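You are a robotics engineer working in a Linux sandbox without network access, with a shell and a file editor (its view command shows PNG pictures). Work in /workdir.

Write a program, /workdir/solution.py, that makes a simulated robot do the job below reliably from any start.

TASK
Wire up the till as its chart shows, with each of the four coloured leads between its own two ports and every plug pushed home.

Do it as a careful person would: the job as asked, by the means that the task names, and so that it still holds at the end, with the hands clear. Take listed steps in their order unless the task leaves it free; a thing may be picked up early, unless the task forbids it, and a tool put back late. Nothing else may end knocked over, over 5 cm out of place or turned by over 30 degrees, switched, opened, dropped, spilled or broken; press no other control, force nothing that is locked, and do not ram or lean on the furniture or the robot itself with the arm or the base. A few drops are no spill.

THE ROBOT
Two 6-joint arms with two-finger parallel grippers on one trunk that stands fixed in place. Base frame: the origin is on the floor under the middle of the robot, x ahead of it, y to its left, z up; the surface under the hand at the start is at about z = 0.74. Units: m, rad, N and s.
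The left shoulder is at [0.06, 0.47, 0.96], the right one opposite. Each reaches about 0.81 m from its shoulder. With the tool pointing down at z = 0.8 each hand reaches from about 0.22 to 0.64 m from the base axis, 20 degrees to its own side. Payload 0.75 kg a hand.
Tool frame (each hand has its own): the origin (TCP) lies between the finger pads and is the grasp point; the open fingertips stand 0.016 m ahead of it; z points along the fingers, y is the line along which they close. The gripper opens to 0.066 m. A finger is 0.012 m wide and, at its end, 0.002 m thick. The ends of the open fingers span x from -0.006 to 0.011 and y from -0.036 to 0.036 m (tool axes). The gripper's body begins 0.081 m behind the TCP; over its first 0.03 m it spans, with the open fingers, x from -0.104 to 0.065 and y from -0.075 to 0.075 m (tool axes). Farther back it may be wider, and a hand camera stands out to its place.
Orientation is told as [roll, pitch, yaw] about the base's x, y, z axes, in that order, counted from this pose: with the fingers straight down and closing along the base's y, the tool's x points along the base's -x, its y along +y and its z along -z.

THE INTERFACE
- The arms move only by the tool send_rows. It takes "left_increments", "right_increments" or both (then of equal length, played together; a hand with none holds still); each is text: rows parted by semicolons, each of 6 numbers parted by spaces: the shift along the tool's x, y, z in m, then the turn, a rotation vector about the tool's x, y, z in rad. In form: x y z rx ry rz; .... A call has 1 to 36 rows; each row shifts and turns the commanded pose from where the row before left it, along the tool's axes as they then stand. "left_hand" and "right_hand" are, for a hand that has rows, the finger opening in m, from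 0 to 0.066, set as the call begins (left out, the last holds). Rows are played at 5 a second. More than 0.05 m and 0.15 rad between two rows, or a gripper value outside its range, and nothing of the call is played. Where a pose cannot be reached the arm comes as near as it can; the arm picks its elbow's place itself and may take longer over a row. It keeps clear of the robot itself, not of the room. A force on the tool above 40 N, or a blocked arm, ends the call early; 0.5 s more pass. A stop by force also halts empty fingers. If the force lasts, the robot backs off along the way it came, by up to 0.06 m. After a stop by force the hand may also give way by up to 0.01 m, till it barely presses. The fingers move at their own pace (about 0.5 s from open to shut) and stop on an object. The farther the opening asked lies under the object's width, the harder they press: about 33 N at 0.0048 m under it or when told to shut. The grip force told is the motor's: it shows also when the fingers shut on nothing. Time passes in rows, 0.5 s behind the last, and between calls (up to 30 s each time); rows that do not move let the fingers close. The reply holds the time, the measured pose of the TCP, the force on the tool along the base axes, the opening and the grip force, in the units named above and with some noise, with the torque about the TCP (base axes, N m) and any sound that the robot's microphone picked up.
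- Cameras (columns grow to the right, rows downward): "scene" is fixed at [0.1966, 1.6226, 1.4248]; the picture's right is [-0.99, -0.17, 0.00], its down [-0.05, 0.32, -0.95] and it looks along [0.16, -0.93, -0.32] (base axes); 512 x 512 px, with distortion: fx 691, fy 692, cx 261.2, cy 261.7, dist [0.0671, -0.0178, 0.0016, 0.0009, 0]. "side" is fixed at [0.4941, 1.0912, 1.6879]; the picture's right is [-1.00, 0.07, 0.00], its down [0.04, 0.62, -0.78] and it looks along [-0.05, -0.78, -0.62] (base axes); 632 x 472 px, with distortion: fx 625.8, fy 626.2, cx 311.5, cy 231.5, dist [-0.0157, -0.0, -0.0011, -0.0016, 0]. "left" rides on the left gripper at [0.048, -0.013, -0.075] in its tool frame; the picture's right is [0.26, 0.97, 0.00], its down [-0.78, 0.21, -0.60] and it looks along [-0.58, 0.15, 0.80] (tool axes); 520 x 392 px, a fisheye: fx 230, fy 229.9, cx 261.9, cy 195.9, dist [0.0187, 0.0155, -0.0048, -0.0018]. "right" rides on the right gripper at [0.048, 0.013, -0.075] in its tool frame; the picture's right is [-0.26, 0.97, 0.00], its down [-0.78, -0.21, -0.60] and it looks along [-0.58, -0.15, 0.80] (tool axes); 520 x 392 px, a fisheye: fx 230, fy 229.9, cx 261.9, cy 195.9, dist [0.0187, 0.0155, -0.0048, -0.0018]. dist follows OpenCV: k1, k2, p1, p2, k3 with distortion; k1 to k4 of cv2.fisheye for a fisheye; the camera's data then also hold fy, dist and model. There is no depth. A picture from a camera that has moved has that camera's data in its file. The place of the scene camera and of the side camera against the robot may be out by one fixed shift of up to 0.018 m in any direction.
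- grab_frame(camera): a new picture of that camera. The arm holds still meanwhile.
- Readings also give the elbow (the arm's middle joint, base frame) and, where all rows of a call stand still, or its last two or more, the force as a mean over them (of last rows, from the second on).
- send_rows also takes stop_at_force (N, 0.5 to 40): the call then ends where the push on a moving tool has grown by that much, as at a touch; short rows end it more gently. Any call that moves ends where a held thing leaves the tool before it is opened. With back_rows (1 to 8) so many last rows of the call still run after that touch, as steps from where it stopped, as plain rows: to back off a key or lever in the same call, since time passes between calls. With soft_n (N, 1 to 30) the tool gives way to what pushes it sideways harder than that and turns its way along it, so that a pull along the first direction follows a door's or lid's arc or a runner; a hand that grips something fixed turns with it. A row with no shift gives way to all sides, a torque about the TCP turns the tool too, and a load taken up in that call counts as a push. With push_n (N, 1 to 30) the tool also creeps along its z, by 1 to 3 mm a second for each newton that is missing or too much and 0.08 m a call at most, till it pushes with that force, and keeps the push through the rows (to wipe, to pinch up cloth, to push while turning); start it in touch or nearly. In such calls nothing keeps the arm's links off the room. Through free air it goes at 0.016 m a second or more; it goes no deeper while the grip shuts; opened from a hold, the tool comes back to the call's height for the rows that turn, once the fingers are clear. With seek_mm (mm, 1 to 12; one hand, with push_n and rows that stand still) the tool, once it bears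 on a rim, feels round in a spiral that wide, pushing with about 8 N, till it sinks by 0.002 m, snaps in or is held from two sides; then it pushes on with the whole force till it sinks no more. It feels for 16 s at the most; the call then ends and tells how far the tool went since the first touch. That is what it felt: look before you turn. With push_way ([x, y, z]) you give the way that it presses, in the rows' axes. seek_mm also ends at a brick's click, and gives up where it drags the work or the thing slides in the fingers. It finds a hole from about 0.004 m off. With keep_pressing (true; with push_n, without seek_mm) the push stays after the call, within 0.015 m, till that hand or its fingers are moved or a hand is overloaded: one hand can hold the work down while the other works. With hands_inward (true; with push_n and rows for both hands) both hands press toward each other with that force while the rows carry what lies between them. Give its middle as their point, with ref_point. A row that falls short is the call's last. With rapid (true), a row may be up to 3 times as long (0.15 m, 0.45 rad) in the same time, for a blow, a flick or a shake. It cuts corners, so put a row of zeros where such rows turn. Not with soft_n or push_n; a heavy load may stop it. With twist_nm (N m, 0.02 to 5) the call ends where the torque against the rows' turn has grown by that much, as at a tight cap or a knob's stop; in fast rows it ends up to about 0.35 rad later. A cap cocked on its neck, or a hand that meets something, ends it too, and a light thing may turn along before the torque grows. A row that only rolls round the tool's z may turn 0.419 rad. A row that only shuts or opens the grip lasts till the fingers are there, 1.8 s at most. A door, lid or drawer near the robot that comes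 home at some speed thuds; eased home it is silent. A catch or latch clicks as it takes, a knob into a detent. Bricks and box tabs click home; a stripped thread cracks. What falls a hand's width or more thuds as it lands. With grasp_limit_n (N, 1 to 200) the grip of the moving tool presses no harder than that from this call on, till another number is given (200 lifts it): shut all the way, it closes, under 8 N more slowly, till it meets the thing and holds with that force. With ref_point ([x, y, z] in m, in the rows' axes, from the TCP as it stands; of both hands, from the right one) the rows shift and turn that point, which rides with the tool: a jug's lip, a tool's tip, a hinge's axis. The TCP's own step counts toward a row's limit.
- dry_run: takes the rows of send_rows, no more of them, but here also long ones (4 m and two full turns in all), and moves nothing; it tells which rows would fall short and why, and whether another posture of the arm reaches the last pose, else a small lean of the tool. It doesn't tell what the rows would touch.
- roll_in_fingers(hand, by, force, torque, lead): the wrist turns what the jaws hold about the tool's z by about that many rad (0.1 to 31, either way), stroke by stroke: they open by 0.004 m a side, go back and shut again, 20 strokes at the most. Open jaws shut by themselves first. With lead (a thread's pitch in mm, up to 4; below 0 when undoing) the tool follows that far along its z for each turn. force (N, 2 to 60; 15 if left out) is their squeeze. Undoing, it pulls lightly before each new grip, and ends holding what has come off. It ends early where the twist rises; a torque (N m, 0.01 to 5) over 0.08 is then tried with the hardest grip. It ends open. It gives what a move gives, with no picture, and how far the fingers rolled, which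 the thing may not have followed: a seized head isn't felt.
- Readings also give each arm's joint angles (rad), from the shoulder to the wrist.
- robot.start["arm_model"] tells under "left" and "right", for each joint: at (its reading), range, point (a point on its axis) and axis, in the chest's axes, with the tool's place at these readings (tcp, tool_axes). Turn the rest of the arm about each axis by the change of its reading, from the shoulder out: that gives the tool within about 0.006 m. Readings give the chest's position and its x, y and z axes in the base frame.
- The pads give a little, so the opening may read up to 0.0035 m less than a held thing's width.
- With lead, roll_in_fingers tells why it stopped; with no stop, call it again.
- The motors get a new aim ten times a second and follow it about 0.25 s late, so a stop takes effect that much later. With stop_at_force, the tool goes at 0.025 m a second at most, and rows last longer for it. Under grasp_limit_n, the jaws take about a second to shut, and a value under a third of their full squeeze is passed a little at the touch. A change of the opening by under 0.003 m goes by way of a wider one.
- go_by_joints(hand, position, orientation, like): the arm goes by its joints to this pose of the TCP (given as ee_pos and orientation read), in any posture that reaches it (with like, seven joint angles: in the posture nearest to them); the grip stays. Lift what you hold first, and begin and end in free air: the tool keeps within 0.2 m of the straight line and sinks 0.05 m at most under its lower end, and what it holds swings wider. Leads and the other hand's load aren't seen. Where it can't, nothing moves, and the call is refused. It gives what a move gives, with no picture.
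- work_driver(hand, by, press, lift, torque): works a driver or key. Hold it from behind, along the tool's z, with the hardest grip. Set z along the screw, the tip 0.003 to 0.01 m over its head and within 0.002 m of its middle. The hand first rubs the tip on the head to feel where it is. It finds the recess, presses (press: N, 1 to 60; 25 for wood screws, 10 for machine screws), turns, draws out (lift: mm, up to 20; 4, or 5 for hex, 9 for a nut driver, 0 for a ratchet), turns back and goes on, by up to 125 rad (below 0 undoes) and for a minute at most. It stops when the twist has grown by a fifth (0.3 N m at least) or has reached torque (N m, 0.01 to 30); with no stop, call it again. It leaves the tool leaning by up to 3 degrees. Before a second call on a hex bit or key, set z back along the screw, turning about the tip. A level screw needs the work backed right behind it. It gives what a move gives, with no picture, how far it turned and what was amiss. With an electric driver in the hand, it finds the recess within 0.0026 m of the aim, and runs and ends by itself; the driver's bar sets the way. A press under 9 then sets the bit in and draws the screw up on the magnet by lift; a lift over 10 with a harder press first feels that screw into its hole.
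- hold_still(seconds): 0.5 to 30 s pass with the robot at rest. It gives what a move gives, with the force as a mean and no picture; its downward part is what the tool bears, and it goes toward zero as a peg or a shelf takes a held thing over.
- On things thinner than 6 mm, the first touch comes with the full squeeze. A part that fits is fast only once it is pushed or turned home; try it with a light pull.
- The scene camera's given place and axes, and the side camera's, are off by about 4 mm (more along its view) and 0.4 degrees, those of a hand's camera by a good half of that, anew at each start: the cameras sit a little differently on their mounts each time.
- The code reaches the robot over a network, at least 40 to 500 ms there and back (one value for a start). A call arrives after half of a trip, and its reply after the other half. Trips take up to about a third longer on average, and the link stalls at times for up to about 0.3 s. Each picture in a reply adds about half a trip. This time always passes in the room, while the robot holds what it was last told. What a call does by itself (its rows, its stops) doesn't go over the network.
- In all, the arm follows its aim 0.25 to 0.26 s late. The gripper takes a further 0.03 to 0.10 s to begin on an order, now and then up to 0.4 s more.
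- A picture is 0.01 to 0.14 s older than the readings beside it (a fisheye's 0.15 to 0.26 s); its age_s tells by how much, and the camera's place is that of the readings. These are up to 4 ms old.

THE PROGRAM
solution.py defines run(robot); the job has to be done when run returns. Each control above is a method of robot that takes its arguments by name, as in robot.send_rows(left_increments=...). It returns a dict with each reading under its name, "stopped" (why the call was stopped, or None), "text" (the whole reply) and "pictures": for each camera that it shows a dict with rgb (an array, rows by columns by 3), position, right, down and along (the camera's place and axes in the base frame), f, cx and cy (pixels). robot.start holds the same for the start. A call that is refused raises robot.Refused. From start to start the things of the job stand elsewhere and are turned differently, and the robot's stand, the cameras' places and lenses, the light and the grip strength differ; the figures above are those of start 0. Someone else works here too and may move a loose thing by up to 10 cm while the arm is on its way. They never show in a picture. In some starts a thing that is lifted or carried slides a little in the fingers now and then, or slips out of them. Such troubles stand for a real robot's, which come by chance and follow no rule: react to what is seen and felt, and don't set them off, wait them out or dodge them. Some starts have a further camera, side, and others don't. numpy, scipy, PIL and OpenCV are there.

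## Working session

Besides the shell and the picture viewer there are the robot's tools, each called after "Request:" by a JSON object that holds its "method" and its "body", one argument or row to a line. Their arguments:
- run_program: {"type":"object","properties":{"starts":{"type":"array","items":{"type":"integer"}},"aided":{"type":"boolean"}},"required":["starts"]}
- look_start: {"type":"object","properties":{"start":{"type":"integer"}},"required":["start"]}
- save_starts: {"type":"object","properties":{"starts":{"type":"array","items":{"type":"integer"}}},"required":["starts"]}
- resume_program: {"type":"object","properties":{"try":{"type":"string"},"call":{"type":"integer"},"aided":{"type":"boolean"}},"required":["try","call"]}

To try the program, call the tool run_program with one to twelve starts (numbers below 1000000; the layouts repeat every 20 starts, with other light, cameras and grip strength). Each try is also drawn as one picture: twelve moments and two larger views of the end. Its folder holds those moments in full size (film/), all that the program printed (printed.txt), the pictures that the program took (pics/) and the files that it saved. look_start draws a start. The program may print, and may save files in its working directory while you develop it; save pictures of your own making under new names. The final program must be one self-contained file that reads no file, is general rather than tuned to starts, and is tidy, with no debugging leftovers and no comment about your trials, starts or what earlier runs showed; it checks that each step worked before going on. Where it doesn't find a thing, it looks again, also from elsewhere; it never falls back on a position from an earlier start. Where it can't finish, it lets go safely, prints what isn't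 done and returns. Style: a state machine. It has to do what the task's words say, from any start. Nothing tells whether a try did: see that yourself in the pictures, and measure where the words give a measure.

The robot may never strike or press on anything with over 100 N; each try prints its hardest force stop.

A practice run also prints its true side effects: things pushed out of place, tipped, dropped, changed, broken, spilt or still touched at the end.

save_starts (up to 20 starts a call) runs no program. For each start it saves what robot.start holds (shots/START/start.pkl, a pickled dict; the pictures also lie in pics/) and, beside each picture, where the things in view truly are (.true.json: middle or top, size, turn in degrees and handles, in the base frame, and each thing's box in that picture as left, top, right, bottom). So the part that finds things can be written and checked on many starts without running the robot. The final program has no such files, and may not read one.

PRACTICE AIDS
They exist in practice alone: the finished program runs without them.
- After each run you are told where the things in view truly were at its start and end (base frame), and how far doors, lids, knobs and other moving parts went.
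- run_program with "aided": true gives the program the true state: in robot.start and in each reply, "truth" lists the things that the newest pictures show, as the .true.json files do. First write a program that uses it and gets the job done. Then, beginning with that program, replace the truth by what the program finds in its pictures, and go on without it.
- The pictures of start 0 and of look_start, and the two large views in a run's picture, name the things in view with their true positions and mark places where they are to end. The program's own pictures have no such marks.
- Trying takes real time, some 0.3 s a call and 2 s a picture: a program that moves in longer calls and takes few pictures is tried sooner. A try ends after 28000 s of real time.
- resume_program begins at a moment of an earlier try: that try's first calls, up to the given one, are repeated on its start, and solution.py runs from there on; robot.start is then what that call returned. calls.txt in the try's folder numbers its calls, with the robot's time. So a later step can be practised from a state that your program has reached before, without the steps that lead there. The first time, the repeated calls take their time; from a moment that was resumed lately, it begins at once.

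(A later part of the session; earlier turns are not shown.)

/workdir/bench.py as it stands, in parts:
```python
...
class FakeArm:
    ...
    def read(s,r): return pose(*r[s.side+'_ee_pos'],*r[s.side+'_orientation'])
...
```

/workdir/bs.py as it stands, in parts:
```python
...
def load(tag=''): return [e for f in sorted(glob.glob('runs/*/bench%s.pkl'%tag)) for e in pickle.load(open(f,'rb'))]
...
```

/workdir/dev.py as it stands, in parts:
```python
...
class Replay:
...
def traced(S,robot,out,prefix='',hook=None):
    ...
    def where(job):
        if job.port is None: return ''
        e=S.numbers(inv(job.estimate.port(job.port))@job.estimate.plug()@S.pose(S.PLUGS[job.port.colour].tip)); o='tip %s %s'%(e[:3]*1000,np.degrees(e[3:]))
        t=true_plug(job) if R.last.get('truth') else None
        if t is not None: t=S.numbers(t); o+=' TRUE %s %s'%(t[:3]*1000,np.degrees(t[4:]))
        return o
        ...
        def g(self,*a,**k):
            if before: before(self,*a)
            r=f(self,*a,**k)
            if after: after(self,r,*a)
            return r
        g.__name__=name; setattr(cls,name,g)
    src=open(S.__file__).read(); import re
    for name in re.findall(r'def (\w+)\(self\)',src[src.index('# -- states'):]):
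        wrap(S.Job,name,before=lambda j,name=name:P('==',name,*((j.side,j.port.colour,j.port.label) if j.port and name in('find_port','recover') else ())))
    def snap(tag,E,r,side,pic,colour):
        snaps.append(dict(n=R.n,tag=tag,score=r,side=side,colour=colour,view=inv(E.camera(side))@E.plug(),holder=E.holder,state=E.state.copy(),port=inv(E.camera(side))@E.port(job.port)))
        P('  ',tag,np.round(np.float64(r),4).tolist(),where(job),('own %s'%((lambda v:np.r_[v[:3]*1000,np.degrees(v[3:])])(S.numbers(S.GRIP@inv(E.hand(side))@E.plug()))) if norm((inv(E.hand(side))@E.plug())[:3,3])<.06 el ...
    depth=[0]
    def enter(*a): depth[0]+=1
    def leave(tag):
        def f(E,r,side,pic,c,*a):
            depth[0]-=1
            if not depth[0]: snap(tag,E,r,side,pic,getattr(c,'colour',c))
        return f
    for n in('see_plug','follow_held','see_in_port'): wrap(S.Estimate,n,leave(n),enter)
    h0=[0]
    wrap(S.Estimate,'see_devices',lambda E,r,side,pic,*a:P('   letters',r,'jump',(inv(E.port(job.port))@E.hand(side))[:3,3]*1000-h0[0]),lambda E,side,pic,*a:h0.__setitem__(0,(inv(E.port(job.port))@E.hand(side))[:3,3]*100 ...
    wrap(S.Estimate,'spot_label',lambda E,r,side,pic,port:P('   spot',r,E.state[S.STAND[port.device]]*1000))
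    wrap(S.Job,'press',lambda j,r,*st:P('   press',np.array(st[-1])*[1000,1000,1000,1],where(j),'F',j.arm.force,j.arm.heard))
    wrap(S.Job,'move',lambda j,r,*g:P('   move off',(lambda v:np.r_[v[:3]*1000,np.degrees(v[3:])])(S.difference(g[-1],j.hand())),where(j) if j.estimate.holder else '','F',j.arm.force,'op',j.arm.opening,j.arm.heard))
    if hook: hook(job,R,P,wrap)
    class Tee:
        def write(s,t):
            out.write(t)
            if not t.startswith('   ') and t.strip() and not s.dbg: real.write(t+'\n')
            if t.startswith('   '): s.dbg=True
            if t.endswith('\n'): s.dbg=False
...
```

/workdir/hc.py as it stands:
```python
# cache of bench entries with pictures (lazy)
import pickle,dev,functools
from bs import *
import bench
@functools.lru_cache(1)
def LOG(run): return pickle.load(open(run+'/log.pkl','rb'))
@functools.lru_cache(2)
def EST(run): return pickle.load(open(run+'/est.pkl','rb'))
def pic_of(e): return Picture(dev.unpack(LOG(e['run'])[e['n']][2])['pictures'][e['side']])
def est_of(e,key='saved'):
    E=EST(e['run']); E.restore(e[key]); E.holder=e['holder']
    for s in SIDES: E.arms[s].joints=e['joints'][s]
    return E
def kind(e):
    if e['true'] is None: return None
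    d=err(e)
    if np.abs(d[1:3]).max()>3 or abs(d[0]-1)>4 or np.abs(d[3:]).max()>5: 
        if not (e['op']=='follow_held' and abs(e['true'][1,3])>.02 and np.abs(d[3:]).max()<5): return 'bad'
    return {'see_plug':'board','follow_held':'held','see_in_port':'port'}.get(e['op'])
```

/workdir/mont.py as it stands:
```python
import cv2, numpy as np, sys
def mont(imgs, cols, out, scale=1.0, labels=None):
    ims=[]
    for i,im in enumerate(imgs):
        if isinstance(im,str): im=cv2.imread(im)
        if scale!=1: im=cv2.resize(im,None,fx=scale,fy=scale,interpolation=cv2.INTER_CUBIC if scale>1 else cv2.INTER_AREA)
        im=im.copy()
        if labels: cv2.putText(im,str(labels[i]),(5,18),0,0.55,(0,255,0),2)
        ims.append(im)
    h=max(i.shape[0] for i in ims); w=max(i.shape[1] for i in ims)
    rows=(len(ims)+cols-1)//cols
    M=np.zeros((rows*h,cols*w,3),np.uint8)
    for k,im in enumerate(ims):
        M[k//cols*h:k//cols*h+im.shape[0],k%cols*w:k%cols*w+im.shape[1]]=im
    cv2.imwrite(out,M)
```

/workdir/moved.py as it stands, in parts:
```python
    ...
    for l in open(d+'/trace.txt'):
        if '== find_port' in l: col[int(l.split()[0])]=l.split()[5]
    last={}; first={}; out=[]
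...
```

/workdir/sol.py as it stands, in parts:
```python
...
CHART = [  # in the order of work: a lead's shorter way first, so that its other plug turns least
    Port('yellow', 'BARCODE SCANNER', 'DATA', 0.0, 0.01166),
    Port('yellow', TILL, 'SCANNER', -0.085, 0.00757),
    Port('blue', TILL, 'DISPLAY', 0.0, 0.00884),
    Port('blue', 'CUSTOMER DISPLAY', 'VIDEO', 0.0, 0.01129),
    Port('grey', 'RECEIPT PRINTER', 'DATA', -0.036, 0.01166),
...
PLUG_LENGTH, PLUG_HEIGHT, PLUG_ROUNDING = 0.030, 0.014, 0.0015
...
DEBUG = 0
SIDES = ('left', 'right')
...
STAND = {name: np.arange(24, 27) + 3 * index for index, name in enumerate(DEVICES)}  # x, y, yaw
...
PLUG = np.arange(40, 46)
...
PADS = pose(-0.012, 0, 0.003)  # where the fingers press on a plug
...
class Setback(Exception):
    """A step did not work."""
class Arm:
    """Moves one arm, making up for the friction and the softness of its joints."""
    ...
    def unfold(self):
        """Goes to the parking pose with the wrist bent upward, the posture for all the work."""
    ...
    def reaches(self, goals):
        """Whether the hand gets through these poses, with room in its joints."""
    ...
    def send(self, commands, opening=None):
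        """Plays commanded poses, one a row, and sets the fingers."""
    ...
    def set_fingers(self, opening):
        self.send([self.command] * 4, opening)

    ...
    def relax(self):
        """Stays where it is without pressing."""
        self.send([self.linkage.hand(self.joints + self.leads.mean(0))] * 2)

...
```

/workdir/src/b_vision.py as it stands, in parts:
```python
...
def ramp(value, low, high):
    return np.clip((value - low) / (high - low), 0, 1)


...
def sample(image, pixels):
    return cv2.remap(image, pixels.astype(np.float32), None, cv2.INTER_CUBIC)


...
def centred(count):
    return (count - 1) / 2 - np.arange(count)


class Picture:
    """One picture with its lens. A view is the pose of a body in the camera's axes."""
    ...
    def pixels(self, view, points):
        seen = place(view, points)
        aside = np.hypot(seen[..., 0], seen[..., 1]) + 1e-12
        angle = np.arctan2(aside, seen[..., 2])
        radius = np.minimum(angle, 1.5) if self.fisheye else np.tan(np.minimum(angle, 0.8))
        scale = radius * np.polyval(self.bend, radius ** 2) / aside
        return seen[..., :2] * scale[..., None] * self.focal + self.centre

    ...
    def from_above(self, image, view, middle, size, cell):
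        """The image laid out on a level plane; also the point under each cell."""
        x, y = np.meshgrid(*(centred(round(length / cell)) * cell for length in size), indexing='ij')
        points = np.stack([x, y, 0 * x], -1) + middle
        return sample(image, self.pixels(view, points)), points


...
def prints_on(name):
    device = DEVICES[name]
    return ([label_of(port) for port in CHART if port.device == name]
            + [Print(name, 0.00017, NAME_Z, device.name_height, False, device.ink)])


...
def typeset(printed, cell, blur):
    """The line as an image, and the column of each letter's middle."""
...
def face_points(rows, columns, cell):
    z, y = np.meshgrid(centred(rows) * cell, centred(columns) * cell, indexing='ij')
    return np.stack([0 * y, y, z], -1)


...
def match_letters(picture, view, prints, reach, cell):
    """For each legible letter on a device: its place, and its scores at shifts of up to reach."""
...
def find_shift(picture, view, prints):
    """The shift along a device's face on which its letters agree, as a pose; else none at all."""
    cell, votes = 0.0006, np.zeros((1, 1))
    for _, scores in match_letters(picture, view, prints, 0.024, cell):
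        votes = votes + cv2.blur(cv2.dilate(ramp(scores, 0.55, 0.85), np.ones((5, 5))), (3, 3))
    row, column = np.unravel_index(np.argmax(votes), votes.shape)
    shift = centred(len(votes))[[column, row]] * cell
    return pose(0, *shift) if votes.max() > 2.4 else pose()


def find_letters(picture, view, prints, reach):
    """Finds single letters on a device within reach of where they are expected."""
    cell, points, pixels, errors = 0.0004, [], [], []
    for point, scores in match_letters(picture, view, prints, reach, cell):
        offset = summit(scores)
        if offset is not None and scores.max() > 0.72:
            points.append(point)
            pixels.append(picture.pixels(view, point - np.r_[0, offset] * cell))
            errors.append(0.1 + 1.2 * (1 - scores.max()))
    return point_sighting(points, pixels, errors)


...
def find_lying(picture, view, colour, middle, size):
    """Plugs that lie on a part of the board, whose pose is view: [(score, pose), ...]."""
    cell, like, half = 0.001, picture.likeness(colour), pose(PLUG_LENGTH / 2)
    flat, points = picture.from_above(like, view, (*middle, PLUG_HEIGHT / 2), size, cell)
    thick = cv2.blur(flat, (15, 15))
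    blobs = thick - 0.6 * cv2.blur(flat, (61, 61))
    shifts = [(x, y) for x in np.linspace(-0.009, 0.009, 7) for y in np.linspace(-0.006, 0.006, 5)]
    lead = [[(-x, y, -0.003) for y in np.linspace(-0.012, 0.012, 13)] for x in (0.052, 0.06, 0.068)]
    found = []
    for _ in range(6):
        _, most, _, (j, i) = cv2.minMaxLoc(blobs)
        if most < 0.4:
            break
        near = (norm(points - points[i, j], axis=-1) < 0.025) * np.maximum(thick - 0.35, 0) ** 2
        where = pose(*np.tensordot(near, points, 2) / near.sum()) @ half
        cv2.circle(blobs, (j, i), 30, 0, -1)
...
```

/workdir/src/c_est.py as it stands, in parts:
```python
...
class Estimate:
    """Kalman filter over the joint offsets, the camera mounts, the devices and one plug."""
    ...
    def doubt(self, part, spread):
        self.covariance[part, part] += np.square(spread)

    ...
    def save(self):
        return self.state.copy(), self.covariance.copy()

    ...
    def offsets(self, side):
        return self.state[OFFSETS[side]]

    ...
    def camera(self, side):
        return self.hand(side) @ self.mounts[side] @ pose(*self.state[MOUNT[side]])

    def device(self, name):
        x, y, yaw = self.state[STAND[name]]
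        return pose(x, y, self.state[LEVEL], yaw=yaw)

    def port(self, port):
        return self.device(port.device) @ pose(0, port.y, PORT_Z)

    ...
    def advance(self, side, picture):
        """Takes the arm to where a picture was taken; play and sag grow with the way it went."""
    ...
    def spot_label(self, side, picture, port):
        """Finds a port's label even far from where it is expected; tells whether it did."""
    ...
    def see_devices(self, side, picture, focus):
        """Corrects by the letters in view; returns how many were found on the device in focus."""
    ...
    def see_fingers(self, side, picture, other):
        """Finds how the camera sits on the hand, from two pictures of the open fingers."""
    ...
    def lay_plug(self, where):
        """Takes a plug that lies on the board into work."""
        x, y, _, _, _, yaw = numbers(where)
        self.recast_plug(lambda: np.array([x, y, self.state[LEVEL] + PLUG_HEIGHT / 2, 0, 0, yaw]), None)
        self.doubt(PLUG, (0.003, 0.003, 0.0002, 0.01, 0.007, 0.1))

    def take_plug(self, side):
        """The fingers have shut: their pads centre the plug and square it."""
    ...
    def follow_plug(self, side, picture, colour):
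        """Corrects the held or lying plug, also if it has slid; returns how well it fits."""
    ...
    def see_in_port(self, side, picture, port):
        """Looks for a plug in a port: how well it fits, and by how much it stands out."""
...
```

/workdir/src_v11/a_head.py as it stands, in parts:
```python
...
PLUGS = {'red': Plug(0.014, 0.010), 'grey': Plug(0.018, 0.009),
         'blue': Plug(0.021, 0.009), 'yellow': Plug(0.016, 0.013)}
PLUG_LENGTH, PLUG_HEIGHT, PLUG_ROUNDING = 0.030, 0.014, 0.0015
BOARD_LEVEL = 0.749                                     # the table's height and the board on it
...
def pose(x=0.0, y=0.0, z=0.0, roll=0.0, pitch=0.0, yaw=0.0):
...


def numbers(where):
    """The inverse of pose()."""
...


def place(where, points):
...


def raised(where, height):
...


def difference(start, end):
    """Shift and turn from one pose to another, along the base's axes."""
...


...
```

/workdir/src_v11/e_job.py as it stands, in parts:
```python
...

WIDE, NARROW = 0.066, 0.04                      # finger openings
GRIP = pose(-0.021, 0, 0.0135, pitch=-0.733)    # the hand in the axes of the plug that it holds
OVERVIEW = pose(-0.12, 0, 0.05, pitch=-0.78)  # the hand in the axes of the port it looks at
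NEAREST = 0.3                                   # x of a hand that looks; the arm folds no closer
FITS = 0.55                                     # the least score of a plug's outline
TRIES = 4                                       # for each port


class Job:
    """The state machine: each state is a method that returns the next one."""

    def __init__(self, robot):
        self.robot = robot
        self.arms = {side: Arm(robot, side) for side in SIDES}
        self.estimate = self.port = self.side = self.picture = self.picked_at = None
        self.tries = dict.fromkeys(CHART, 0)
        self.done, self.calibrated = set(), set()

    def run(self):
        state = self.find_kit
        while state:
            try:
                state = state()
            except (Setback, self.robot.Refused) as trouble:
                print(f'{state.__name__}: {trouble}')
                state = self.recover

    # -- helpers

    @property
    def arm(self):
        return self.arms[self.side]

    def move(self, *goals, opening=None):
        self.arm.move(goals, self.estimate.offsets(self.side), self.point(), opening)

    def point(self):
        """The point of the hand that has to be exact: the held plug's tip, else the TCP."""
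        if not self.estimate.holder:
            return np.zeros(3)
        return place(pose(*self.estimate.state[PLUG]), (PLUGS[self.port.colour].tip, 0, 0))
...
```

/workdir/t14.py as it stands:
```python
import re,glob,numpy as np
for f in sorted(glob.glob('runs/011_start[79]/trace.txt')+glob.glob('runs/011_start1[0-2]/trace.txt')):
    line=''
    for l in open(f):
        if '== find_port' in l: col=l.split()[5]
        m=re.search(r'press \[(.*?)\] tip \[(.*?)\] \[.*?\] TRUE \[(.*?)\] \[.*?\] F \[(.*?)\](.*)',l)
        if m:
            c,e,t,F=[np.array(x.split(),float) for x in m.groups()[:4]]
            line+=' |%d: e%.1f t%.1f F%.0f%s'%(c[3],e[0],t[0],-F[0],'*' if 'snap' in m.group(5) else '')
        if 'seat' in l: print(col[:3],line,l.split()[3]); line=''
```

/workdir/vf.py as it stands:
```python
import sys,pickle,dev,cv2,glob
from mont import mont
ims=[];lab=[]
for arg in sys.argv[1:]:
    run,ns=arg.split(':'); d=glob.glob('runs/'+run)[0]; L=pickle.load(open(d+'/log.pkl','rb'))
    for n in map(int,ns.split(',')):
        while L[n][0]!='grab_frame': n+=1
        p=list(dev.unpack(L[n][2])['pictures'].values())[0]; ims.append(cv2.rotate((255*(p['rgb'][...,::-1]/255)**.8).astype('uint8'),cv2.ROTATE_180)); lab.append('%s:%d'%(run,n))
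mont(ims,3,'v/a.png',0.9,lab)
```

```bash
cd /workdir && python3 bs.py | tail -3 | cut -c1-900; cat > t18.py <<'E'
from hc import *
B=load('b')
for r,a,b in(('12',73,90),('13',72,90)):
  for e in B:
    if e['run'].endswith('start'+r) and a<=e['n']<=b and e['op']=='see_devices':
        E=est_of(e); pic=pic_of(e); port=CHART[e['port']]; v=inv(E.camera(e['side']))@E.device(port.device)
        M=list(match_letters(pic,v,prints_on(port.device),.024,.0006)); votes=sum(cv2.blur(cv2.dilate(ramp(s,.55,.85),np.ones((5,5))),(3,3)) for _,s in M)
        print(r,e['n'],e['r'],e['jump']*1000,len(M),'votes %.1f'%np.max(votes),find_shift(pic,v,prints_on(port.device))[1:3,3]*1000)
E
python3 t18.py; python3 vf.py 011_start12:77,79,81 011_start13:76,85,87
```

```text
few letters near port [('start11', 156, 2), ('start11', 158, 2), ('start11', 163, 2), ('start13', 117, 0), ('start13', 119, 2), ('start13', 121, 2), ('start14', 117, 0), ('start14', 119, 0), ('start14', 121, 0)]
jumps [('_start6', 47, 5, 7), ('start11', 13, 7, 7), ('start17', 15, 7, 14)]
spot failed [('start13', 4), ('start17', 4), ('start18', 62), ('start18', 119), ('start18', 121), ('start18', 129), ('start18', 131), ('start18', 139), ('start18', 141), ('start18', 149), ('start18', 151), ('start18', 159), ('start18', 161), ('start18', 169), ('start18', 171), ('start18', 179), ('start18', 181), ('start18', 189), ('start18', 191)]
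12 75 12 [-0.2  0.2 -0. ] 12 votes 11.8 [ 0.6  0.6]
12 77 3 [ 9.8 -6.3 16.9] 12 votes 3.1 [  0.6 -23.4]
12 79 0 [ 0.  0.  0.] 12 votes 2.1 [ 0.  0.]
12 81 0 [ 0.  0.  0.] 12 votes 2.7 [-23.4 -12. ]
12 83 0 [ 0.  0.  0.] 12 votes 2.3 [ 0.  0.]
12 86 5 [ -9.3   7.8 -12.7] 12 votes 5.1 [-4.2 18. ]
12 88 6 [-2.   0.3  0.1] 12 votes 6.0 [ 0.   0.6]
12 90 6 [-0.3  0.1 -0.5] 12 votes 6.5 [ 0.6  1.2]
13 72 13 [ 0.7  1.2  0.6] 27 votes 13.8 [-1.2 -1.8]
13 74 5 [ 0.1  0.2 -0.1] 5 votes 5.0 [ 0.6  1.2]
13 76 3 [11.  -0.9 14.7] 12 votes 3.3 [ -6.6 -22.8]
13 78 3 [  7.3  11.4   9.6] 12 votes 3.5 [-21.  -12.6]
13 80 3 [-1.5 21.4 -0. ] 12 votes 4.1 [-23.4  -0.6]
13 82 2 [-1.3  2.2  0.2] 12 votes 4.2 [-3.6  0. ]
13 85 0 [ 0.  0.  0.] 5 votes 0.0 [ 0.  0.]
13 87 0 [ 0.  0.  0.] 12 votes 1.2 [ 0.  0.]
13 89 1 [  2.2  16.9   4.7] 12 votes 2.7 [-23.4  -8.4]
```

View /workdir/v/a.png

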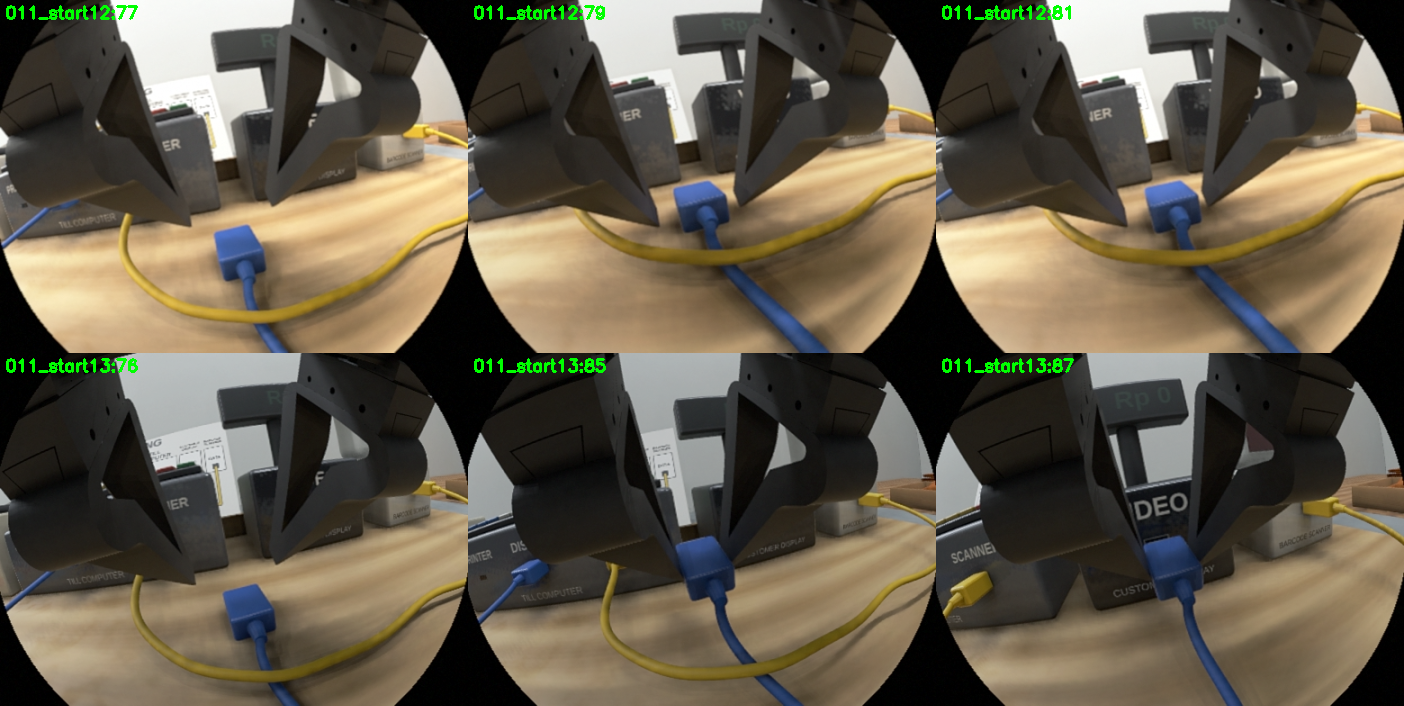

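```bash
cd /workdir && cat > t19.py <<'E'
from hc import *
B=[e for e in load() if e['op']=='see_devices'][int(sys.argv[1])::6]
out=[]
for e in B:
    E=est_of(e,'after'); pic=pic_of(e); port=CHART[e['port']]; view=inv(E.camera(e['side']))@E.device(port.device); eye=inv(view)[:3,3]; cell=.0006; margin=40
    for printed in prints_on(port.device):
        middle=np.array([0,printed.y,printed.z])
        if printed.height*pic.focal[0]*-eye[0]/norm(middle-eye)**2<4.5: continue
        pattern,columns=typeset(printed,cell,.0006); rows,width=pattern.shape
        flat=sample(pic.grey,pic.pixels(view,face_points(rows+2*margin,width+2*margin,cell)+middle)); half=printed.height/cell*(.65 if printed.bold else 1.3)
        for column in columns if printed.bold else columns[1::2]:
            a,b=max(0,int(column-half)),min(width,int(column+half)+1); P=pattern[:,a:b]
            s=cv2.matchTemplate(flat[:,a:b+2*margin],P,cv2.TM_CCOEFF_NORMED); amp=cv2.matchTemplate(flat[:,a:b+2*margin],P,cv2.TM_CCOEFF)/P.size/P.std()
            near=np.zeros(s.shape,bool); near[margin-2:margin+3,margin-2:margin+3]=1; far=np.ones(s.shape,bool); far[margin-6:margin+7,:]=0
            i=np.argmax(np.where(near,s,-1)); j=np.argmax(np.where(far,s,-1)); out.append((printed.bold,s.flat[i],amp.flat[i],s.flat[j],amp.flat[j]))
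np.save('/tmp/let%s.npy'%sys.argv[1],out)
E
python3 t19.py 0 & python3 t19.py 3; wait; python3 - <<'E'
import numpy as np
np.set_printoptions(precision=2,suppress=True)
X=np.r_[np.load('/tmp/let0.npy'),np.load('/tmp/let3.npy')]
for b in(1,0):
    Y=X[X[:,0]==b]; t=Y[Y[:,1]>.72]; f=Y[Y[:,3]>.72]
    print('bold',b,len(Y),'true',len(t),'ncc',np.percentile(t[:,1],[5,20,50]),'amp',np.percentile(t[:,2],[1,5,20,50]),'false',len(f),'ncc',np.percentile(f[:,3],[50,90,99]),'amp',np.percentile(f[:,4],[20,50,80,95]))
    for c in(0,2,3,4,6):
        g=lambda s,a:s/np.sqrt(1+(c*s/np.maximum(a,1e-3))**2)
        print('  c',c,[(th,int((g(Y[:,1],Y[:,2])>th).sum()),int((g(Y[:,3],Y[:,4])>th).sum())) for th in(.68,.72,.76,.8)])
E
```

```text
bold 1 3380 true 1361 ncc [0.8  0.92 0.96] amp [17.24 19.43 23.69 28.15] false 30 ncc [0.75 0.89 1.  ] amp [ 0.   31.28 41.5  43.13]
  c 0 [(0.68, 1387, 88), (0.72, 1361, 30), (0.76, 1322, 12), (0.8, 1289, 10)]
  c 2 [(0.68, 1387, 68), (0.72, 1360, 23), (0.76, 1322, 6), (0.8, 1288, 6)]
  c 3 [(0.68, 1387, 64), (0.72, 1356, 23), (0.76, 1322, 6), (0.8, 1286, 2)]
  c 4 [(0.68, 1387, 60), (0.72, 1353, 21), (0.76, 1320, 3), (0.8, 1281, 0)]
  c 6 [(0.68, 1383, 49), (0.72, 1343, 15), (0.76, 1313, 0), (0.8, 1273, 0)]
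bold 0 1821 true 1065 ncc [0.74 0.79 0.85] amp [ 6.25  7.3   9.46 12.03] false 282 ncc [0.77 0.82 0.85] amp [ 6.79  9.61 14.45 17.91]
  c 0 [(0.68, 1126, 494), (0.72, 1065, 282), (0.76, 977, 161), (0.8, 821, 60)]
  c 2 [(0.68, 1111, 389), (0.72, 1048, 225), (0.76, 935, 125), (0.8, 778, 38)]
  c 3 [(0.68, 1094, 318), (0.72, 1012, 190), (0.76, 898, 95), (0.8, 708, 30)]
  c 4 [(0.68, 1064, 265), (0.72, 972, 152), (0.76, 825, 72), (0.8, 620, 22)]
  c 6 [(0.68, 953, 156), (0.72, 825, 87), (0.76, 639, 44), (0.8, 388, 4)]
```

```bash
cd /workdir && python3 - <<'E'
s=open('src/b_vision.py').read()
s=s.replace('''    """The shift along a device's face on which its letters agree, as a pose; else none at all."""
    cell, votes = 0.0006, np.zeros((1, 1))
    for _, scores in match_letters(picture, view, prints, 0.024, cell):
        votes = votes + cv2.blur(cv2.dilate(ramp(scores, 0.55, 0.85), np.ones((5, 5))), (3, 3))
''','''    """The shift along a device's face on which its labels' letters agree, else none, as a pose."""
    cell, votes = 0.0006, np.zeros((1, 1))
    for _, scores in match_letters(picture, view, [p for p in prints if p.bold], 0.024, cell):
        votes = votes + cv2.blur(cv2.dilate(ramp(scores, 0.6, 0.9), np.ones((5, 5))), (3, 3))
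''')
s=s.replace("scores.max() > 0.72","scores.max() > 0.75")
open('src/b_vision.py','w').write(s)
s=open('src/a_head.py').read()
s=s.replace("0.030, 0.014, 0.0015","0.030, 0.014, 0.0021")
open('src/a_head.py','w').write(s)
E
sh build.sh; rm runs/*/bench[ab].pkl; (ls -d runs/010* runs/011* | xargs -P2 -n1 env OMP_NUM_THREADS=1 OPENBLAS_NUM_THREADS=1 python3 bench.py) > /tmp/bench.txt 2>&1 &
cd /workdir && python3 - <<'E'
s=open('src/e_job.py').read()
a=s.index('WIDE, NARROW')
s=s[:a]+'''WIDE, NARROW = 0.066, 0.04                      # finger openings
GRIP = pose(-0.021, 0, 0.0135, pitch=-0.733)    # the hand in the axes of the plug that it holds
OVERVIEW = pose(-0.12, 0, 0.05, pitch=-0.78)    # the hand in the axes of the port it looks at
NEAREST = 0.3                                   # x of a hand that looks; the arm folds no closer
FITS = 0.3                                      # the least score of a plug's outline
HOME = 0.0035                                   # the widest gap seen at a plug that has snapped in
TRIES = 6                                       # for each port


class Job:
    """The state machine: each state is a method that returns the next one."""

    def __init__(self, robot):
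        self.robot = robot
        self.arms = {side: Arm(robot, side) for side in SIDES}
        self.estimate = self.port = self.side = self.picture = None
        self.inserted = False   # whether the plug in work has its tip in the port
        self.picked_at = None   # the hand's pose as it took the plug from the board
        self.letters = 0        # how many letters of the port's device the last picture showed
        self.tries = dict.fromkeys(CHART, 0)
        self.done, self.checked, self.calibrated = set(), set(), set()

    def run(self):
        state = self.find_kit
        while state:
            try:
                state = state()
            except (Setback, self.robot.Refused) as trouble:
                print(f'{state.__name__}: {trouble}')
                state = self.report if state in (self.recover, self.park) else self.recover

    # -- helpers

    @property
    def arm(self):
        return self.arms[self.side]

    def move(self, *goals, opening=None):
        self.arm.move(goals, self.estimate.offsets(self.side), self.point(), opening)

    def point(self):
        """The point of the hand that has to be exact: the held plug's tip, else the TCP."""
        if not self.estimate.holder:
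            return np.zeros(3)
        return place(pose(*self.estimate.state[PLUG]), (PLUGS[self.port.colour].tip, 0, 0))

    def hand(self):
        return self.estimate.hand(self.side)

    def tip(self):
        """Where the plug's tip is, in the port's axes."""
        return place(inv(self.estimate.port(self.port)) @ self.estimate.plug(),
                     (PLUGS[self.port.colour].tip, 0, 0))

    def hand_for(self, x, y=0.0, z=0.0):
        """The hand's pose that puts the held plug's tip there, square to the port."""
        plug = self.estimate.port(self.port) @ pose(x - PLUGS[self.port.colour].tip, y, z)
        return plug @ inv(pose(*self.estimate.state[PLUG]))

    def press(self, *steps):
        """Steps of (x, y, z of the tip, force into the port)."""
        inward = self.estimate.port(self.port)[:3, 0]
        self.arm.press([(self.hand_for(*step[:3]), step[3] * inward) for step in steps],
                       self.estimate.offsets(self.side), self.point())

    def take_picture(self):
        picture = Picture(self.robot.grab_frame(camera=self.side)['pictures'][self.side])
        self.estimate.advance(self.side, picture)
        return picture

    def look(self):
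        picture = self.take_picture()
        self.letters = self.estimate.see_devices(self.side, picture, self.port.device)
        return picture

    def look_at_free(self):
        """Corrects where the plug to be gripped is; returns the way from the hand to the grip."""
        picture = self.look()
        if self.inserted:
            score, _ = self.estimate.see_in_port(self.side, picture, self.port)
        else:
            score = self.estimate.follow_plug(self.side, picture, self.port.colour)
        if score < FITS:
            raise Setback('the plug is no longer where it was')
        return difference(self.hand(), self.estimate.plug() @ GRIP)

    def look_at_held(self):
        """Checks that the plug is still well held, and corrects where it is."""
        self.check_grip()
        if self.estimate.follow_plug(self.side, self.look(), self.port.colour) < FITS:
            raise Setback('the plug is not seen between the fingers')
        slid = numbers(GRIP @ pose(*self.estimate.state[PLUG]))
        if abs(slid[0]) > 0.007 or abs(slid[2]) > 0.008 or abs(slid[4]) > 0.2:
            raise Setback('the plug has slid too far in the fingers')

    def check_grip(self):
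        if abs(self.arm.opening - PLUGS[self.port.colour].width + 0.001) > 0.0022:
            raise Setback(f'the fingers hold no plug (opening {self.arm.opening} m)')

    def withdraw(self):
        x, y, _ = self.hand()[:3, 3]
        self.move(pose(min(x, self.arm.park[0, 3]), y, 0.92, pitch=-1.1), self.arm.park, opening=WIDE)

    def side_for(self, *plugs):
        """The hand that can hold a plug in all these poses (the nearer, if both can), or None."""
        middle = np.mean([plug[1, 3] for plug in plugs]) + {'left': 0.02, 'right': -0.02, None: 0}[self.side]
        return next((side for side in (SIDES if middle > 0 else SIDES[::-1])
                     if self.arms[side].reaches([plug @ GRIP for plug in plugs])), None)

    def survey(self, port, side=None):
        """Looks at a port from afar, from one place after the other until its label is found."""
        side = side or self.side_for(self.estimate.port(port))
        if side is None:
            raise Setback(f'no hand reaches the port {port.label}')
        if self.side not in (None, side):
            self.withdraw()
        self.side = side
        for back, aside in ((0, 0), (0.03, 0.03), (0.03, -0.03), (0.03, -0.09), (0.03, 0.09)):
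            goal = self.estimate.port(port) @ pose(-back, aside) @ OVERVIEW
            goal[0, 3] = max(goal[0, 3], NEAREST)
            if not self.arm.reaches([goal]):
                continue
            self.move(goal, opening=WIDE)
            self.picture = self.take_picture()
            if side not in self.calibrated:
                self.estimate.see_fingers(side, self.picture, Picture(self.robot.start['pictures'][side]))
                self.calibrated.add(side)
            if self.estimate.spot_label(side, self.picture, port):
                self.estimate.see_devices(side, self.picture, port.device)
                return
        raise Setback(f'the port {port.label} was not found')

    def lying_plugs(self, port):
        """Plugs of the colour in work that the survey of a port shows on the board, best first."""
        board = self.estimate.device(port.device)
        found = find_lying(self.picture, inv(self.estimate.camera(self.side)) @ board,
                           self.port.colour, (-0.115, port.y), (0.22, 0.5))
        if DEBUG: print('   lying', [(round(float(s),2), numbers(w)[[0,1,5]].round(3).tolist()) for s,w in found])
        return [board @ where for score, where in sorted(found, key=lambda pair: -pair[0])
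                if score > FITS + 0.05]

    # -- states

    def find_kit(self):
        pictures = list(self.robot.start['pictures'].values())
        for _ in range(3):
            found = [till[1:] for till in map(find_till, map(Picture, pictures)) if till[0] > 0.62]
            if found:
                self.estimate = Estimate(self.robot.start, self.arms, np.median(found, 0))
                return self.unfold_arms
            for side, arm in self.arms.items():
                arm.send([pose(0.03, 0.08 if side == 'left' else -0.08, 0.02) @ arm.command] * 2)
            pictures = [self.robot.grab_frame(camera=name)['pictures'][name]
                        for name in self.robot.start['pictures']]
        print('The till was not found.')
        return self.report

    def unfold_arms(self):
        for arm in self.arms.values():
            arm.unfold()
        return self.next_port

    def next_port(self):
        """Takes the open ports in turn; at the end, all are looked at once more."""
        waiting = [port for port in CHART if port not in self.done and self.tries[port] < TRIES]
        if waiting:
            self.port = waiting[0]
        elif self.done - self.checked:
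            self.port = max(self.done - self.checked, key=lambda port: self.estimate.port(port)[1, 3])
            self.checked.add(self.port)
            self.done.remove(self.port)
        else:
            return self.park
        self.tries[self.port] += 1
        return self.inspect_port

    def inspect_port(self):
        self.survey(self.port)
        score, gap = self.estimate.see_in_port(self.side, self.picture, self.port)
        self.inserted = score > FITS
        if self.inserted and gap < HOME and self.port in self.checked:
            self.done.add(self.port)
            return self.next_port
        return self.reach_for_plug if self.inserted else self.find_plug

    def find_plug(self):
        """Looks along the row for the end of the lead that lies on this port's side."""
        mate = next(port for port in CHART if port.colour == self.port.colour and port != self.port)
        row = {port: self.estimate.port(port)[1, 3] for port in CHART}
        way, middle = np.sign(row[self.port] - row[mate]), (row[self.port] + row[mate]) / 2
        plugs = []
        for port in sorted(CHART, key=lambda port: abs(row[port] - row[self.port]))[:5]:
            if port != self.port:
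                self.survey(port)
            for plug in self.lying_plugs(port):
                if (self.side_for(plug, self.estimate.port(self.port))
                        and all(norm(difference(plug @ PADS, known @ PADS)[:3]) > 0.02 for known in plugs)):
                    plugs.append(plug)
            if len(plugs) > (mate not in self.done) or any((p[1, 3] - middle) * way > 0 for p in plugs):
                break
        if not plugs:
            raise Setback(f'no {self.port.colour} plug was found within reach')
        plug = max(plugs[:1 if mate in self.done else 2], key=lambda plug: plug[1, 3] * way)
        side = self.side_for(plug, self.estimate.port(self.port))
        if side != self.side:
            self.survey(self.port, side)
        self.estimate.lay_plug(plug)
        return self.reach_for_plug

    def reach_for_plug(self):
        for _ in range(3):
            self.move(raised(self.estimate.plug() @ GRIP, 0.025), opening=NARROW)
            off = self.look_at_free()
            if norm(off[:2]) < 0.006 and abs(off[5]) < 0.15:
                return self.grip
        raise Setback('the hand does not get over the plug')

    def grip(self):
        self.move(raised(self.estimate.plug() @ GRIP, 0.004), self.estimate.plug() @ GRIP)
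        for _ in range(3):
            off = self.look_at_free()
            if norm(off[:2]) < 0.003 and abs(off[2]) < 0.002:
                break
            self.move(self.estimate.plug() @ GRIP)
        self.picked_at = self.hand()
        self.arm.set_fingers(0.0)
        self.check_grip()
        self.estimate.take_plug(self.side)
        self.arm.heard = ''
        return self.push_home if self.inserted else self.carry

    def carry(self):
        x, y, _ = self.tip()
        self.move(raised(self.hand(), 0.02), self.hand_for(min(x, -0.018), y, 0.005))
        self.look_at_held()
        self.move(self.hand_for(-0.022, 0, 0.005), self.hand_for(-0.012, 0, 0.001))
        self.look_at_held()
        return self.line_up

    def line_up(self):
        self.move(self.hand_for(-0.006))
        self.look_at_held()
        if not self.letters:
            raise Setback('the port is not seen ahead of the plug')
        for gap in (0.004, 0.003, 0.0025):
            self.move(self.hand_for(-gap))
            if norm(self.tip()[1:]) < 0.0007:
                break
        return self.enter

    def enter(self):
        """Presses the tip lightly on the port's mouth and steers it until it sinks in."""
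        aim = np.zeros(2)
        self.press((-0.001, *aim, 0), (0, *aim, 3), (0.0015, *aim, 6), (0.003, *aim, 8), (0.004, *aim, 8))
        for guess in ((0, 0), (0, 0), (0, 1), (0, -1), (1, 0), (-1, 0), (0, 2), (0, -2), (0, 0)):
            if self.tip()[0] > 0.0045:
                return self.push_home
            self.look_at_held()
            if self.tip()[0] > 0.0028:
                return self.push_home
            self.press((0, *aim, 3))
            aim = np.clip(aim + np.array(guess) / 1000 - self.tip()[1:], -0.005, 0.005)
            self.press((0, *aim, 3), (0, *aim, 3), (0.002, *aim, 6), (0.004, *aim, 8))
        raise Setback('the tip does not go into the port')

    def push_home(self):
        """Pushes ever harder, aiming a little ahead of the plug, to one step past the snap."""
        self.arm.aim = self.arm.joints
        goal = self.tip()[0]
        for force in (8, 10, 12, 14, 16, 18, 20, 22):
            snapped, (depth, y, z) = 'snap' in self.arm.heard, self.tip()
            goal = max(goal, depth + (0.0015 if snapped else 0.003))
            self.press((goal, y, z, force))
            self.inserted |= self.tip()[0] > 0.0055
            if not self.inserted:
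                raise Setback('the tip is not in the port')
            if snapped or norm(self.arm.force) > 30:
                break
        return self.let_go

    def let_go(self):
        self.arm.relax()
        self.arm.set_fingers(NARROW)
        self.estimate.holder = None
        self.estimate.doubt(STAND[self.port.device], (0.0007, 0.0005, 0.005))
        self.checked.clear()
        self.move(self.hand() @ pose(z=0.02), self.hand() @ pose(-0.01, 0, 0.05))
        score, gap = self.estimate.see_in_port(self.side, self.look(), self.port)
        if DEBUG: print('   seat %.2f gap %.1f'%(score,gap*1000), self.arm.heard)
        if score < FITS or gap > (HOME if 'snap' in self.arm.heard else 0.0012):
            raise Setback('the plug is not home')
        self.done.add(self.port)
        return self.next_port

    def recover(self):
        """Puts down what the hand holds, and gets the hand clear."""
        if self.side is None:
            return self.report
        try:
            if self.estimate.holder and not self.inserted and 0.008 < self.arm.opening < 0.03:
                self.move(self.hand() @ inv(GRIP) @ pose(-0.02) @ GRIP,
                          raised(self.picked_at, 0.03), raised(self.picked_at, 0.004))
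        except Setback as trouble:
            print(f'recover: {trouble}')
        self.estimate.holder = None
        try:
            self.arm.set_fingers(NARROW)
            self.move(raised(self.hand() @ pose(z=0.02), 0.03))
        except Setback as trouble:
            print(f'recover: {trouble}')
        if self.arm.adrift:
            self.arm.unfold()
        return self.next_port

    def park(self):
        self.withdraw()
        return self.report

    def report(self):
        for port in CHART:
            if port not in self.done:
                print(f'Not done: the {port.colour} plug for {port.label} on the {port.device.lower()}.')
        print(f'{len(self.done)} of {len(CHART)} plugs are home.')


def run(robot):
    Job(robot).run()
'''
open('src/e_job_new.py','w').write(s)
E
sleep 560; cat /tmp/bench.txt; pgrep -f bench.py
```

```text
(no output)
```

```bash
cd /workdir && python3 - <<'E'
s=open('src/e_job_new.py').read()
a=s.index('        waiting = [port for port in CHART if port not in self.done and'); b=s.index('        self.tries[self.port] += 1')
s=s[:a]+'''        ports = [port for port in CHART if self.tries[port] < TRIES]
        waiting = [port for port in ports if port not in self.done]
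        unchecked = [port for port in ports if port not in self.checked]
        if waiting:
            self.port = waiting[0]
        elif unchecked:
            self.port = max(unchecked, key=lambda port: self.estimate.port(port)[1, 3])
            self.checked.add(self.port)
            self.done.remove(self.port)
        else:
            return self.park
'''+s[b:]
open('src/e_job.py','w').write(s)
s=open('src/b_vision.py').read()
s=s.replace('''    flat, points = picture.from_above(like, view, (*middle, PLUG_HEIGHT / 2), size, cell)
    thick = cv2.blur(flat, (15, 15))
    blobs = thick - 0.6 * cv2.blur(flat, (61, 61))
''','''    flat, points = picture.from_above(like, view, (*middle, PLUG_HEIGHT / 2), size, cell)
    thick, rays = cv2.blur(flat, (15, 15)), place(view, points)
    clear = rays[..., 2] > 0.5 * norm(rays, axis=-1)  # the fisheye's rim has colour fringes
    blobs = (thick - 0.6 * cv2.blur(flat, (61, 61))) * clear
''')
open('src/b_vision.py','w').write(s)
s=open('dev.py').read()
s=s.replace("name in('find_port','recover')","name in('inspect_port','recover')").replace("('see_plug','follow_held','see_in_port')","('see_plug','follow_plug','see_in_port')")
open('dev.py','w').write(s)
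E
rm src/e_job_new.py; sed -i "s/'== find_port'/'== inspect_port'/" t14.py moved.py; sh build.sh; python3 bs.py | cut -c1-600
```

```text
   red board n  7 med [ 1.7  0.5 -0.  -0.2 -0.4] mad [0.3 0.6 0.1 0.  0.2] max [1.8 0.8 0.1 0.1 0.7] score 0.70 0.70 0.76
   red  held n 61 med [ 1.2  0.7  0.2 -0.4  0.3] mad [0.6 0.4 0.4 0.6 0.6] max [2.1 1.4 0.7 2.2 1.2] score 0.56 0.57 0.68
   red  port n 26 med [ 0.8  0.1 -0.  -0.4 -0.1] mad [0.7 0.4 0.1 1.  0.8] max [1.5 0.8 0.6 1.9 1. ] score 0.71 0.73 0.79
  grey board n 46 med [ 0.3  0.2  0.1 -0.   0. ] mad [0.7 0.5 0.  0.1 0.4] max [1.6 1.3 0.1 0.3 0.9] score 0.43 0.45 0.55
  grey  held n 68 med [ 0.   0.4  0.2 -0.2  0. ] mad [0.9 0.5 0.6 0.9 0.5] max [2.7 1.8 1.2 2.3 1.4] score 0.41 0.46 0.59
  grey  port n 22 med [ 0.5  0.3  0.1 -0.3 -0. ] mad [0.3 0.2 0.6 1.1 0.3] max [0.9 1.  0.5 1.3 1.1] score 0.43 0.48 0.64
  blue board n 34 med [ 0.9  0.3 -0.1 -0.   0. ] mad [1.  0.3 0.1 0.1 0.3] max [1.8 1.  0.2 0.3 0.8] score 0.67 0.72 0.90
  blue  held n 80 med [ 0.3 -0.1 -0.   0.4 -0.3] mad [0.6 0.6 0.5 0.6 0.4] max [24.2  2.3  1.1  4.6  1.7] score 0.61 0.69 0.76
  blue  port n 32 med [ 0.1 -0.1  0.1  0.5  0. ] mad [0.8 0.5 0.4 0.8 0.3] max [  2.7 218.9   0.5   1.5   0.7] score -0.00 -0.00 0.81
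yellow board n  9 med [ 0.4 -0.1  0.1 -0.1 -0.8] mad [0.6 0.4 0.1 0.  0.3] max [1.5 0.7 0.2 0.2 0.5] score 0.64 0.64 0.68
yellow  held n 80 med [ 0.5 -0.5  0.2  0.5 -0.9] mad [0.9 0.5 0.4 0.9 0.6] max [2.4 5.9 1.3 2.4 1.7] score 0.55 0.67 0.77
yellow  port n 26 med [ 0.5 -0.1  0.  -0.2 -0.3] mad [1.2 0.2 0.3 0.7 0.6] max [1.4 1.1 0.8 1.4 0.9] score 0.82 0.82 0.86
few letters near port [('start11', 15, 0), ('start11', 17, 0), ('start11', 22, 0), ('start11', 25, 0), ('start11', 28, 0), ('start11', 31, 0), ('start11', 34, 0), ('start11', 37, 0), ('start11', 40, 0), ('start11', 43, 0), ('start11', 163, 3), ('start13', 117, 0), ('start13', 119, 2), ('start13', 121, 2), ('start14', 117, 0), ('start14', 119, 0), ('start14', 121, 0)]
jumps [('_start6', 47, 8, 6)]
spot failed [('start18', 62), ('start18', 119), ('start18', 121), ('start18', 129), ('start18', 131), ('start18', 139), ('start18', 141), ('start18', 149), ('start18', 151), ('start18', 159), ('start18', 161), ('start18', 169), ('start18', 171), ('start18', 179), ('start18', 181), ('start18', 189), ('start18', 191)]
```

```bash
cd /workdir && cat > t18.py <<'E'
from hc import *
B=load()
np.set_printoptions(precision=2)
for r,a,b in(('11',4,17),('17',4,17)):
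  for e in B:
    if e['run'].endswith('start'+r) and a<=e['n']<=b and e['op']=='see_devices':
        E=est_of(e); pic=pic_of(e); port=CHART[e['port']]; v=inv(E.camera(e['side']))@E.device(port.device)
        M=list(match_letters(pic,v,[p for p in prints_on(port.device) if p.bold],.024,.0006))
        if not M: continue
        votes=sum(cv2.blur(cv2.dilate(ramp(s,.6,.9),np.ones((5,5))),(3,3)) for _,s in M); k=np.unravel_index(votes.argmax(),votes.shape)
        print(r,e['n'],e['r'],e['jump']*1000,len(M),'votes %.1f'%np.max(votes),centred(81)[list(k)][::-1]*.6,np.array([cv2.dilate(s,np.ones((5,5)))[k] for _,s in M]))
E
python3 t18.py; python3 vf.py 011_start11:4,13,15 011_start18:62,119,121
```

```text
11 4 4 [ 0.1   1.56 -0.21] 4 votes 4.0 [ 0.6  1.2] [ 0.99  0.98  0.99  0.98]
11 6 0 [ 0.  0.  0.] 4 votes 0.0 [ 24.  24.] [ 0.13 -0.24 -0.04 -0.16]
11 8 0 [ 0.  0.  0.] 4 votes 0.0 [ 24.  24.] [-0.16 -0.1   0.17  0.01]
11 10 0 [ 0.  0.  0.] 4 votes 0.0 [ 24.  24.] [-0.21  0.04  0.12  0.29]
11 13 0 [ 0.  0.  0.] 4 votes 0.0 [ 24.  24.] [ 0.2   0.08  0.05  0.07]
11 15 0 [ 0.  0.  0.] 4 votes 2.0 [-5.4  1.2] [ 0.34  0.92  0.94  0.5 ]
11 17 0 [ 0.  0.  0.] 4 votes 2.0 [-5.4  1.2] [ 0.48  0.91  0.92  0.27]
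17 6 4 [-0.16 -0.09  0.03] 4 votes 4.0 [ 0.6  1.2] [ 0.98  0.98  0.98  0.98]
17 8 1 [ 1.05  1.84  0.78] 4 votes 0.0 [ 24.  24.] [ 0.14  0.14  0.07  0.24]
17 10 0 [ 0.  0.  0.] 4 votes 0.0 [ 24.  24.] [ 0.05 -0.22  0.21  0.  ]
17 12 0 [ 0.  0.  0.] 4 votes 0.0 [ 24.  24.] [-0.06  0.16 -0.06  0.17]
17 15 7 [ 1.15  0.35  0.41] 4 votes 0.0 [ 24.  24.] [-0.02 -0.08 -0.01 -0.05]
17 17 4 [-0.67 -0.22 -0.3 ] 4 votes 1.2 [ 1.2  1.2] [ 0.45  0.92  0.67  0.1 ]
```

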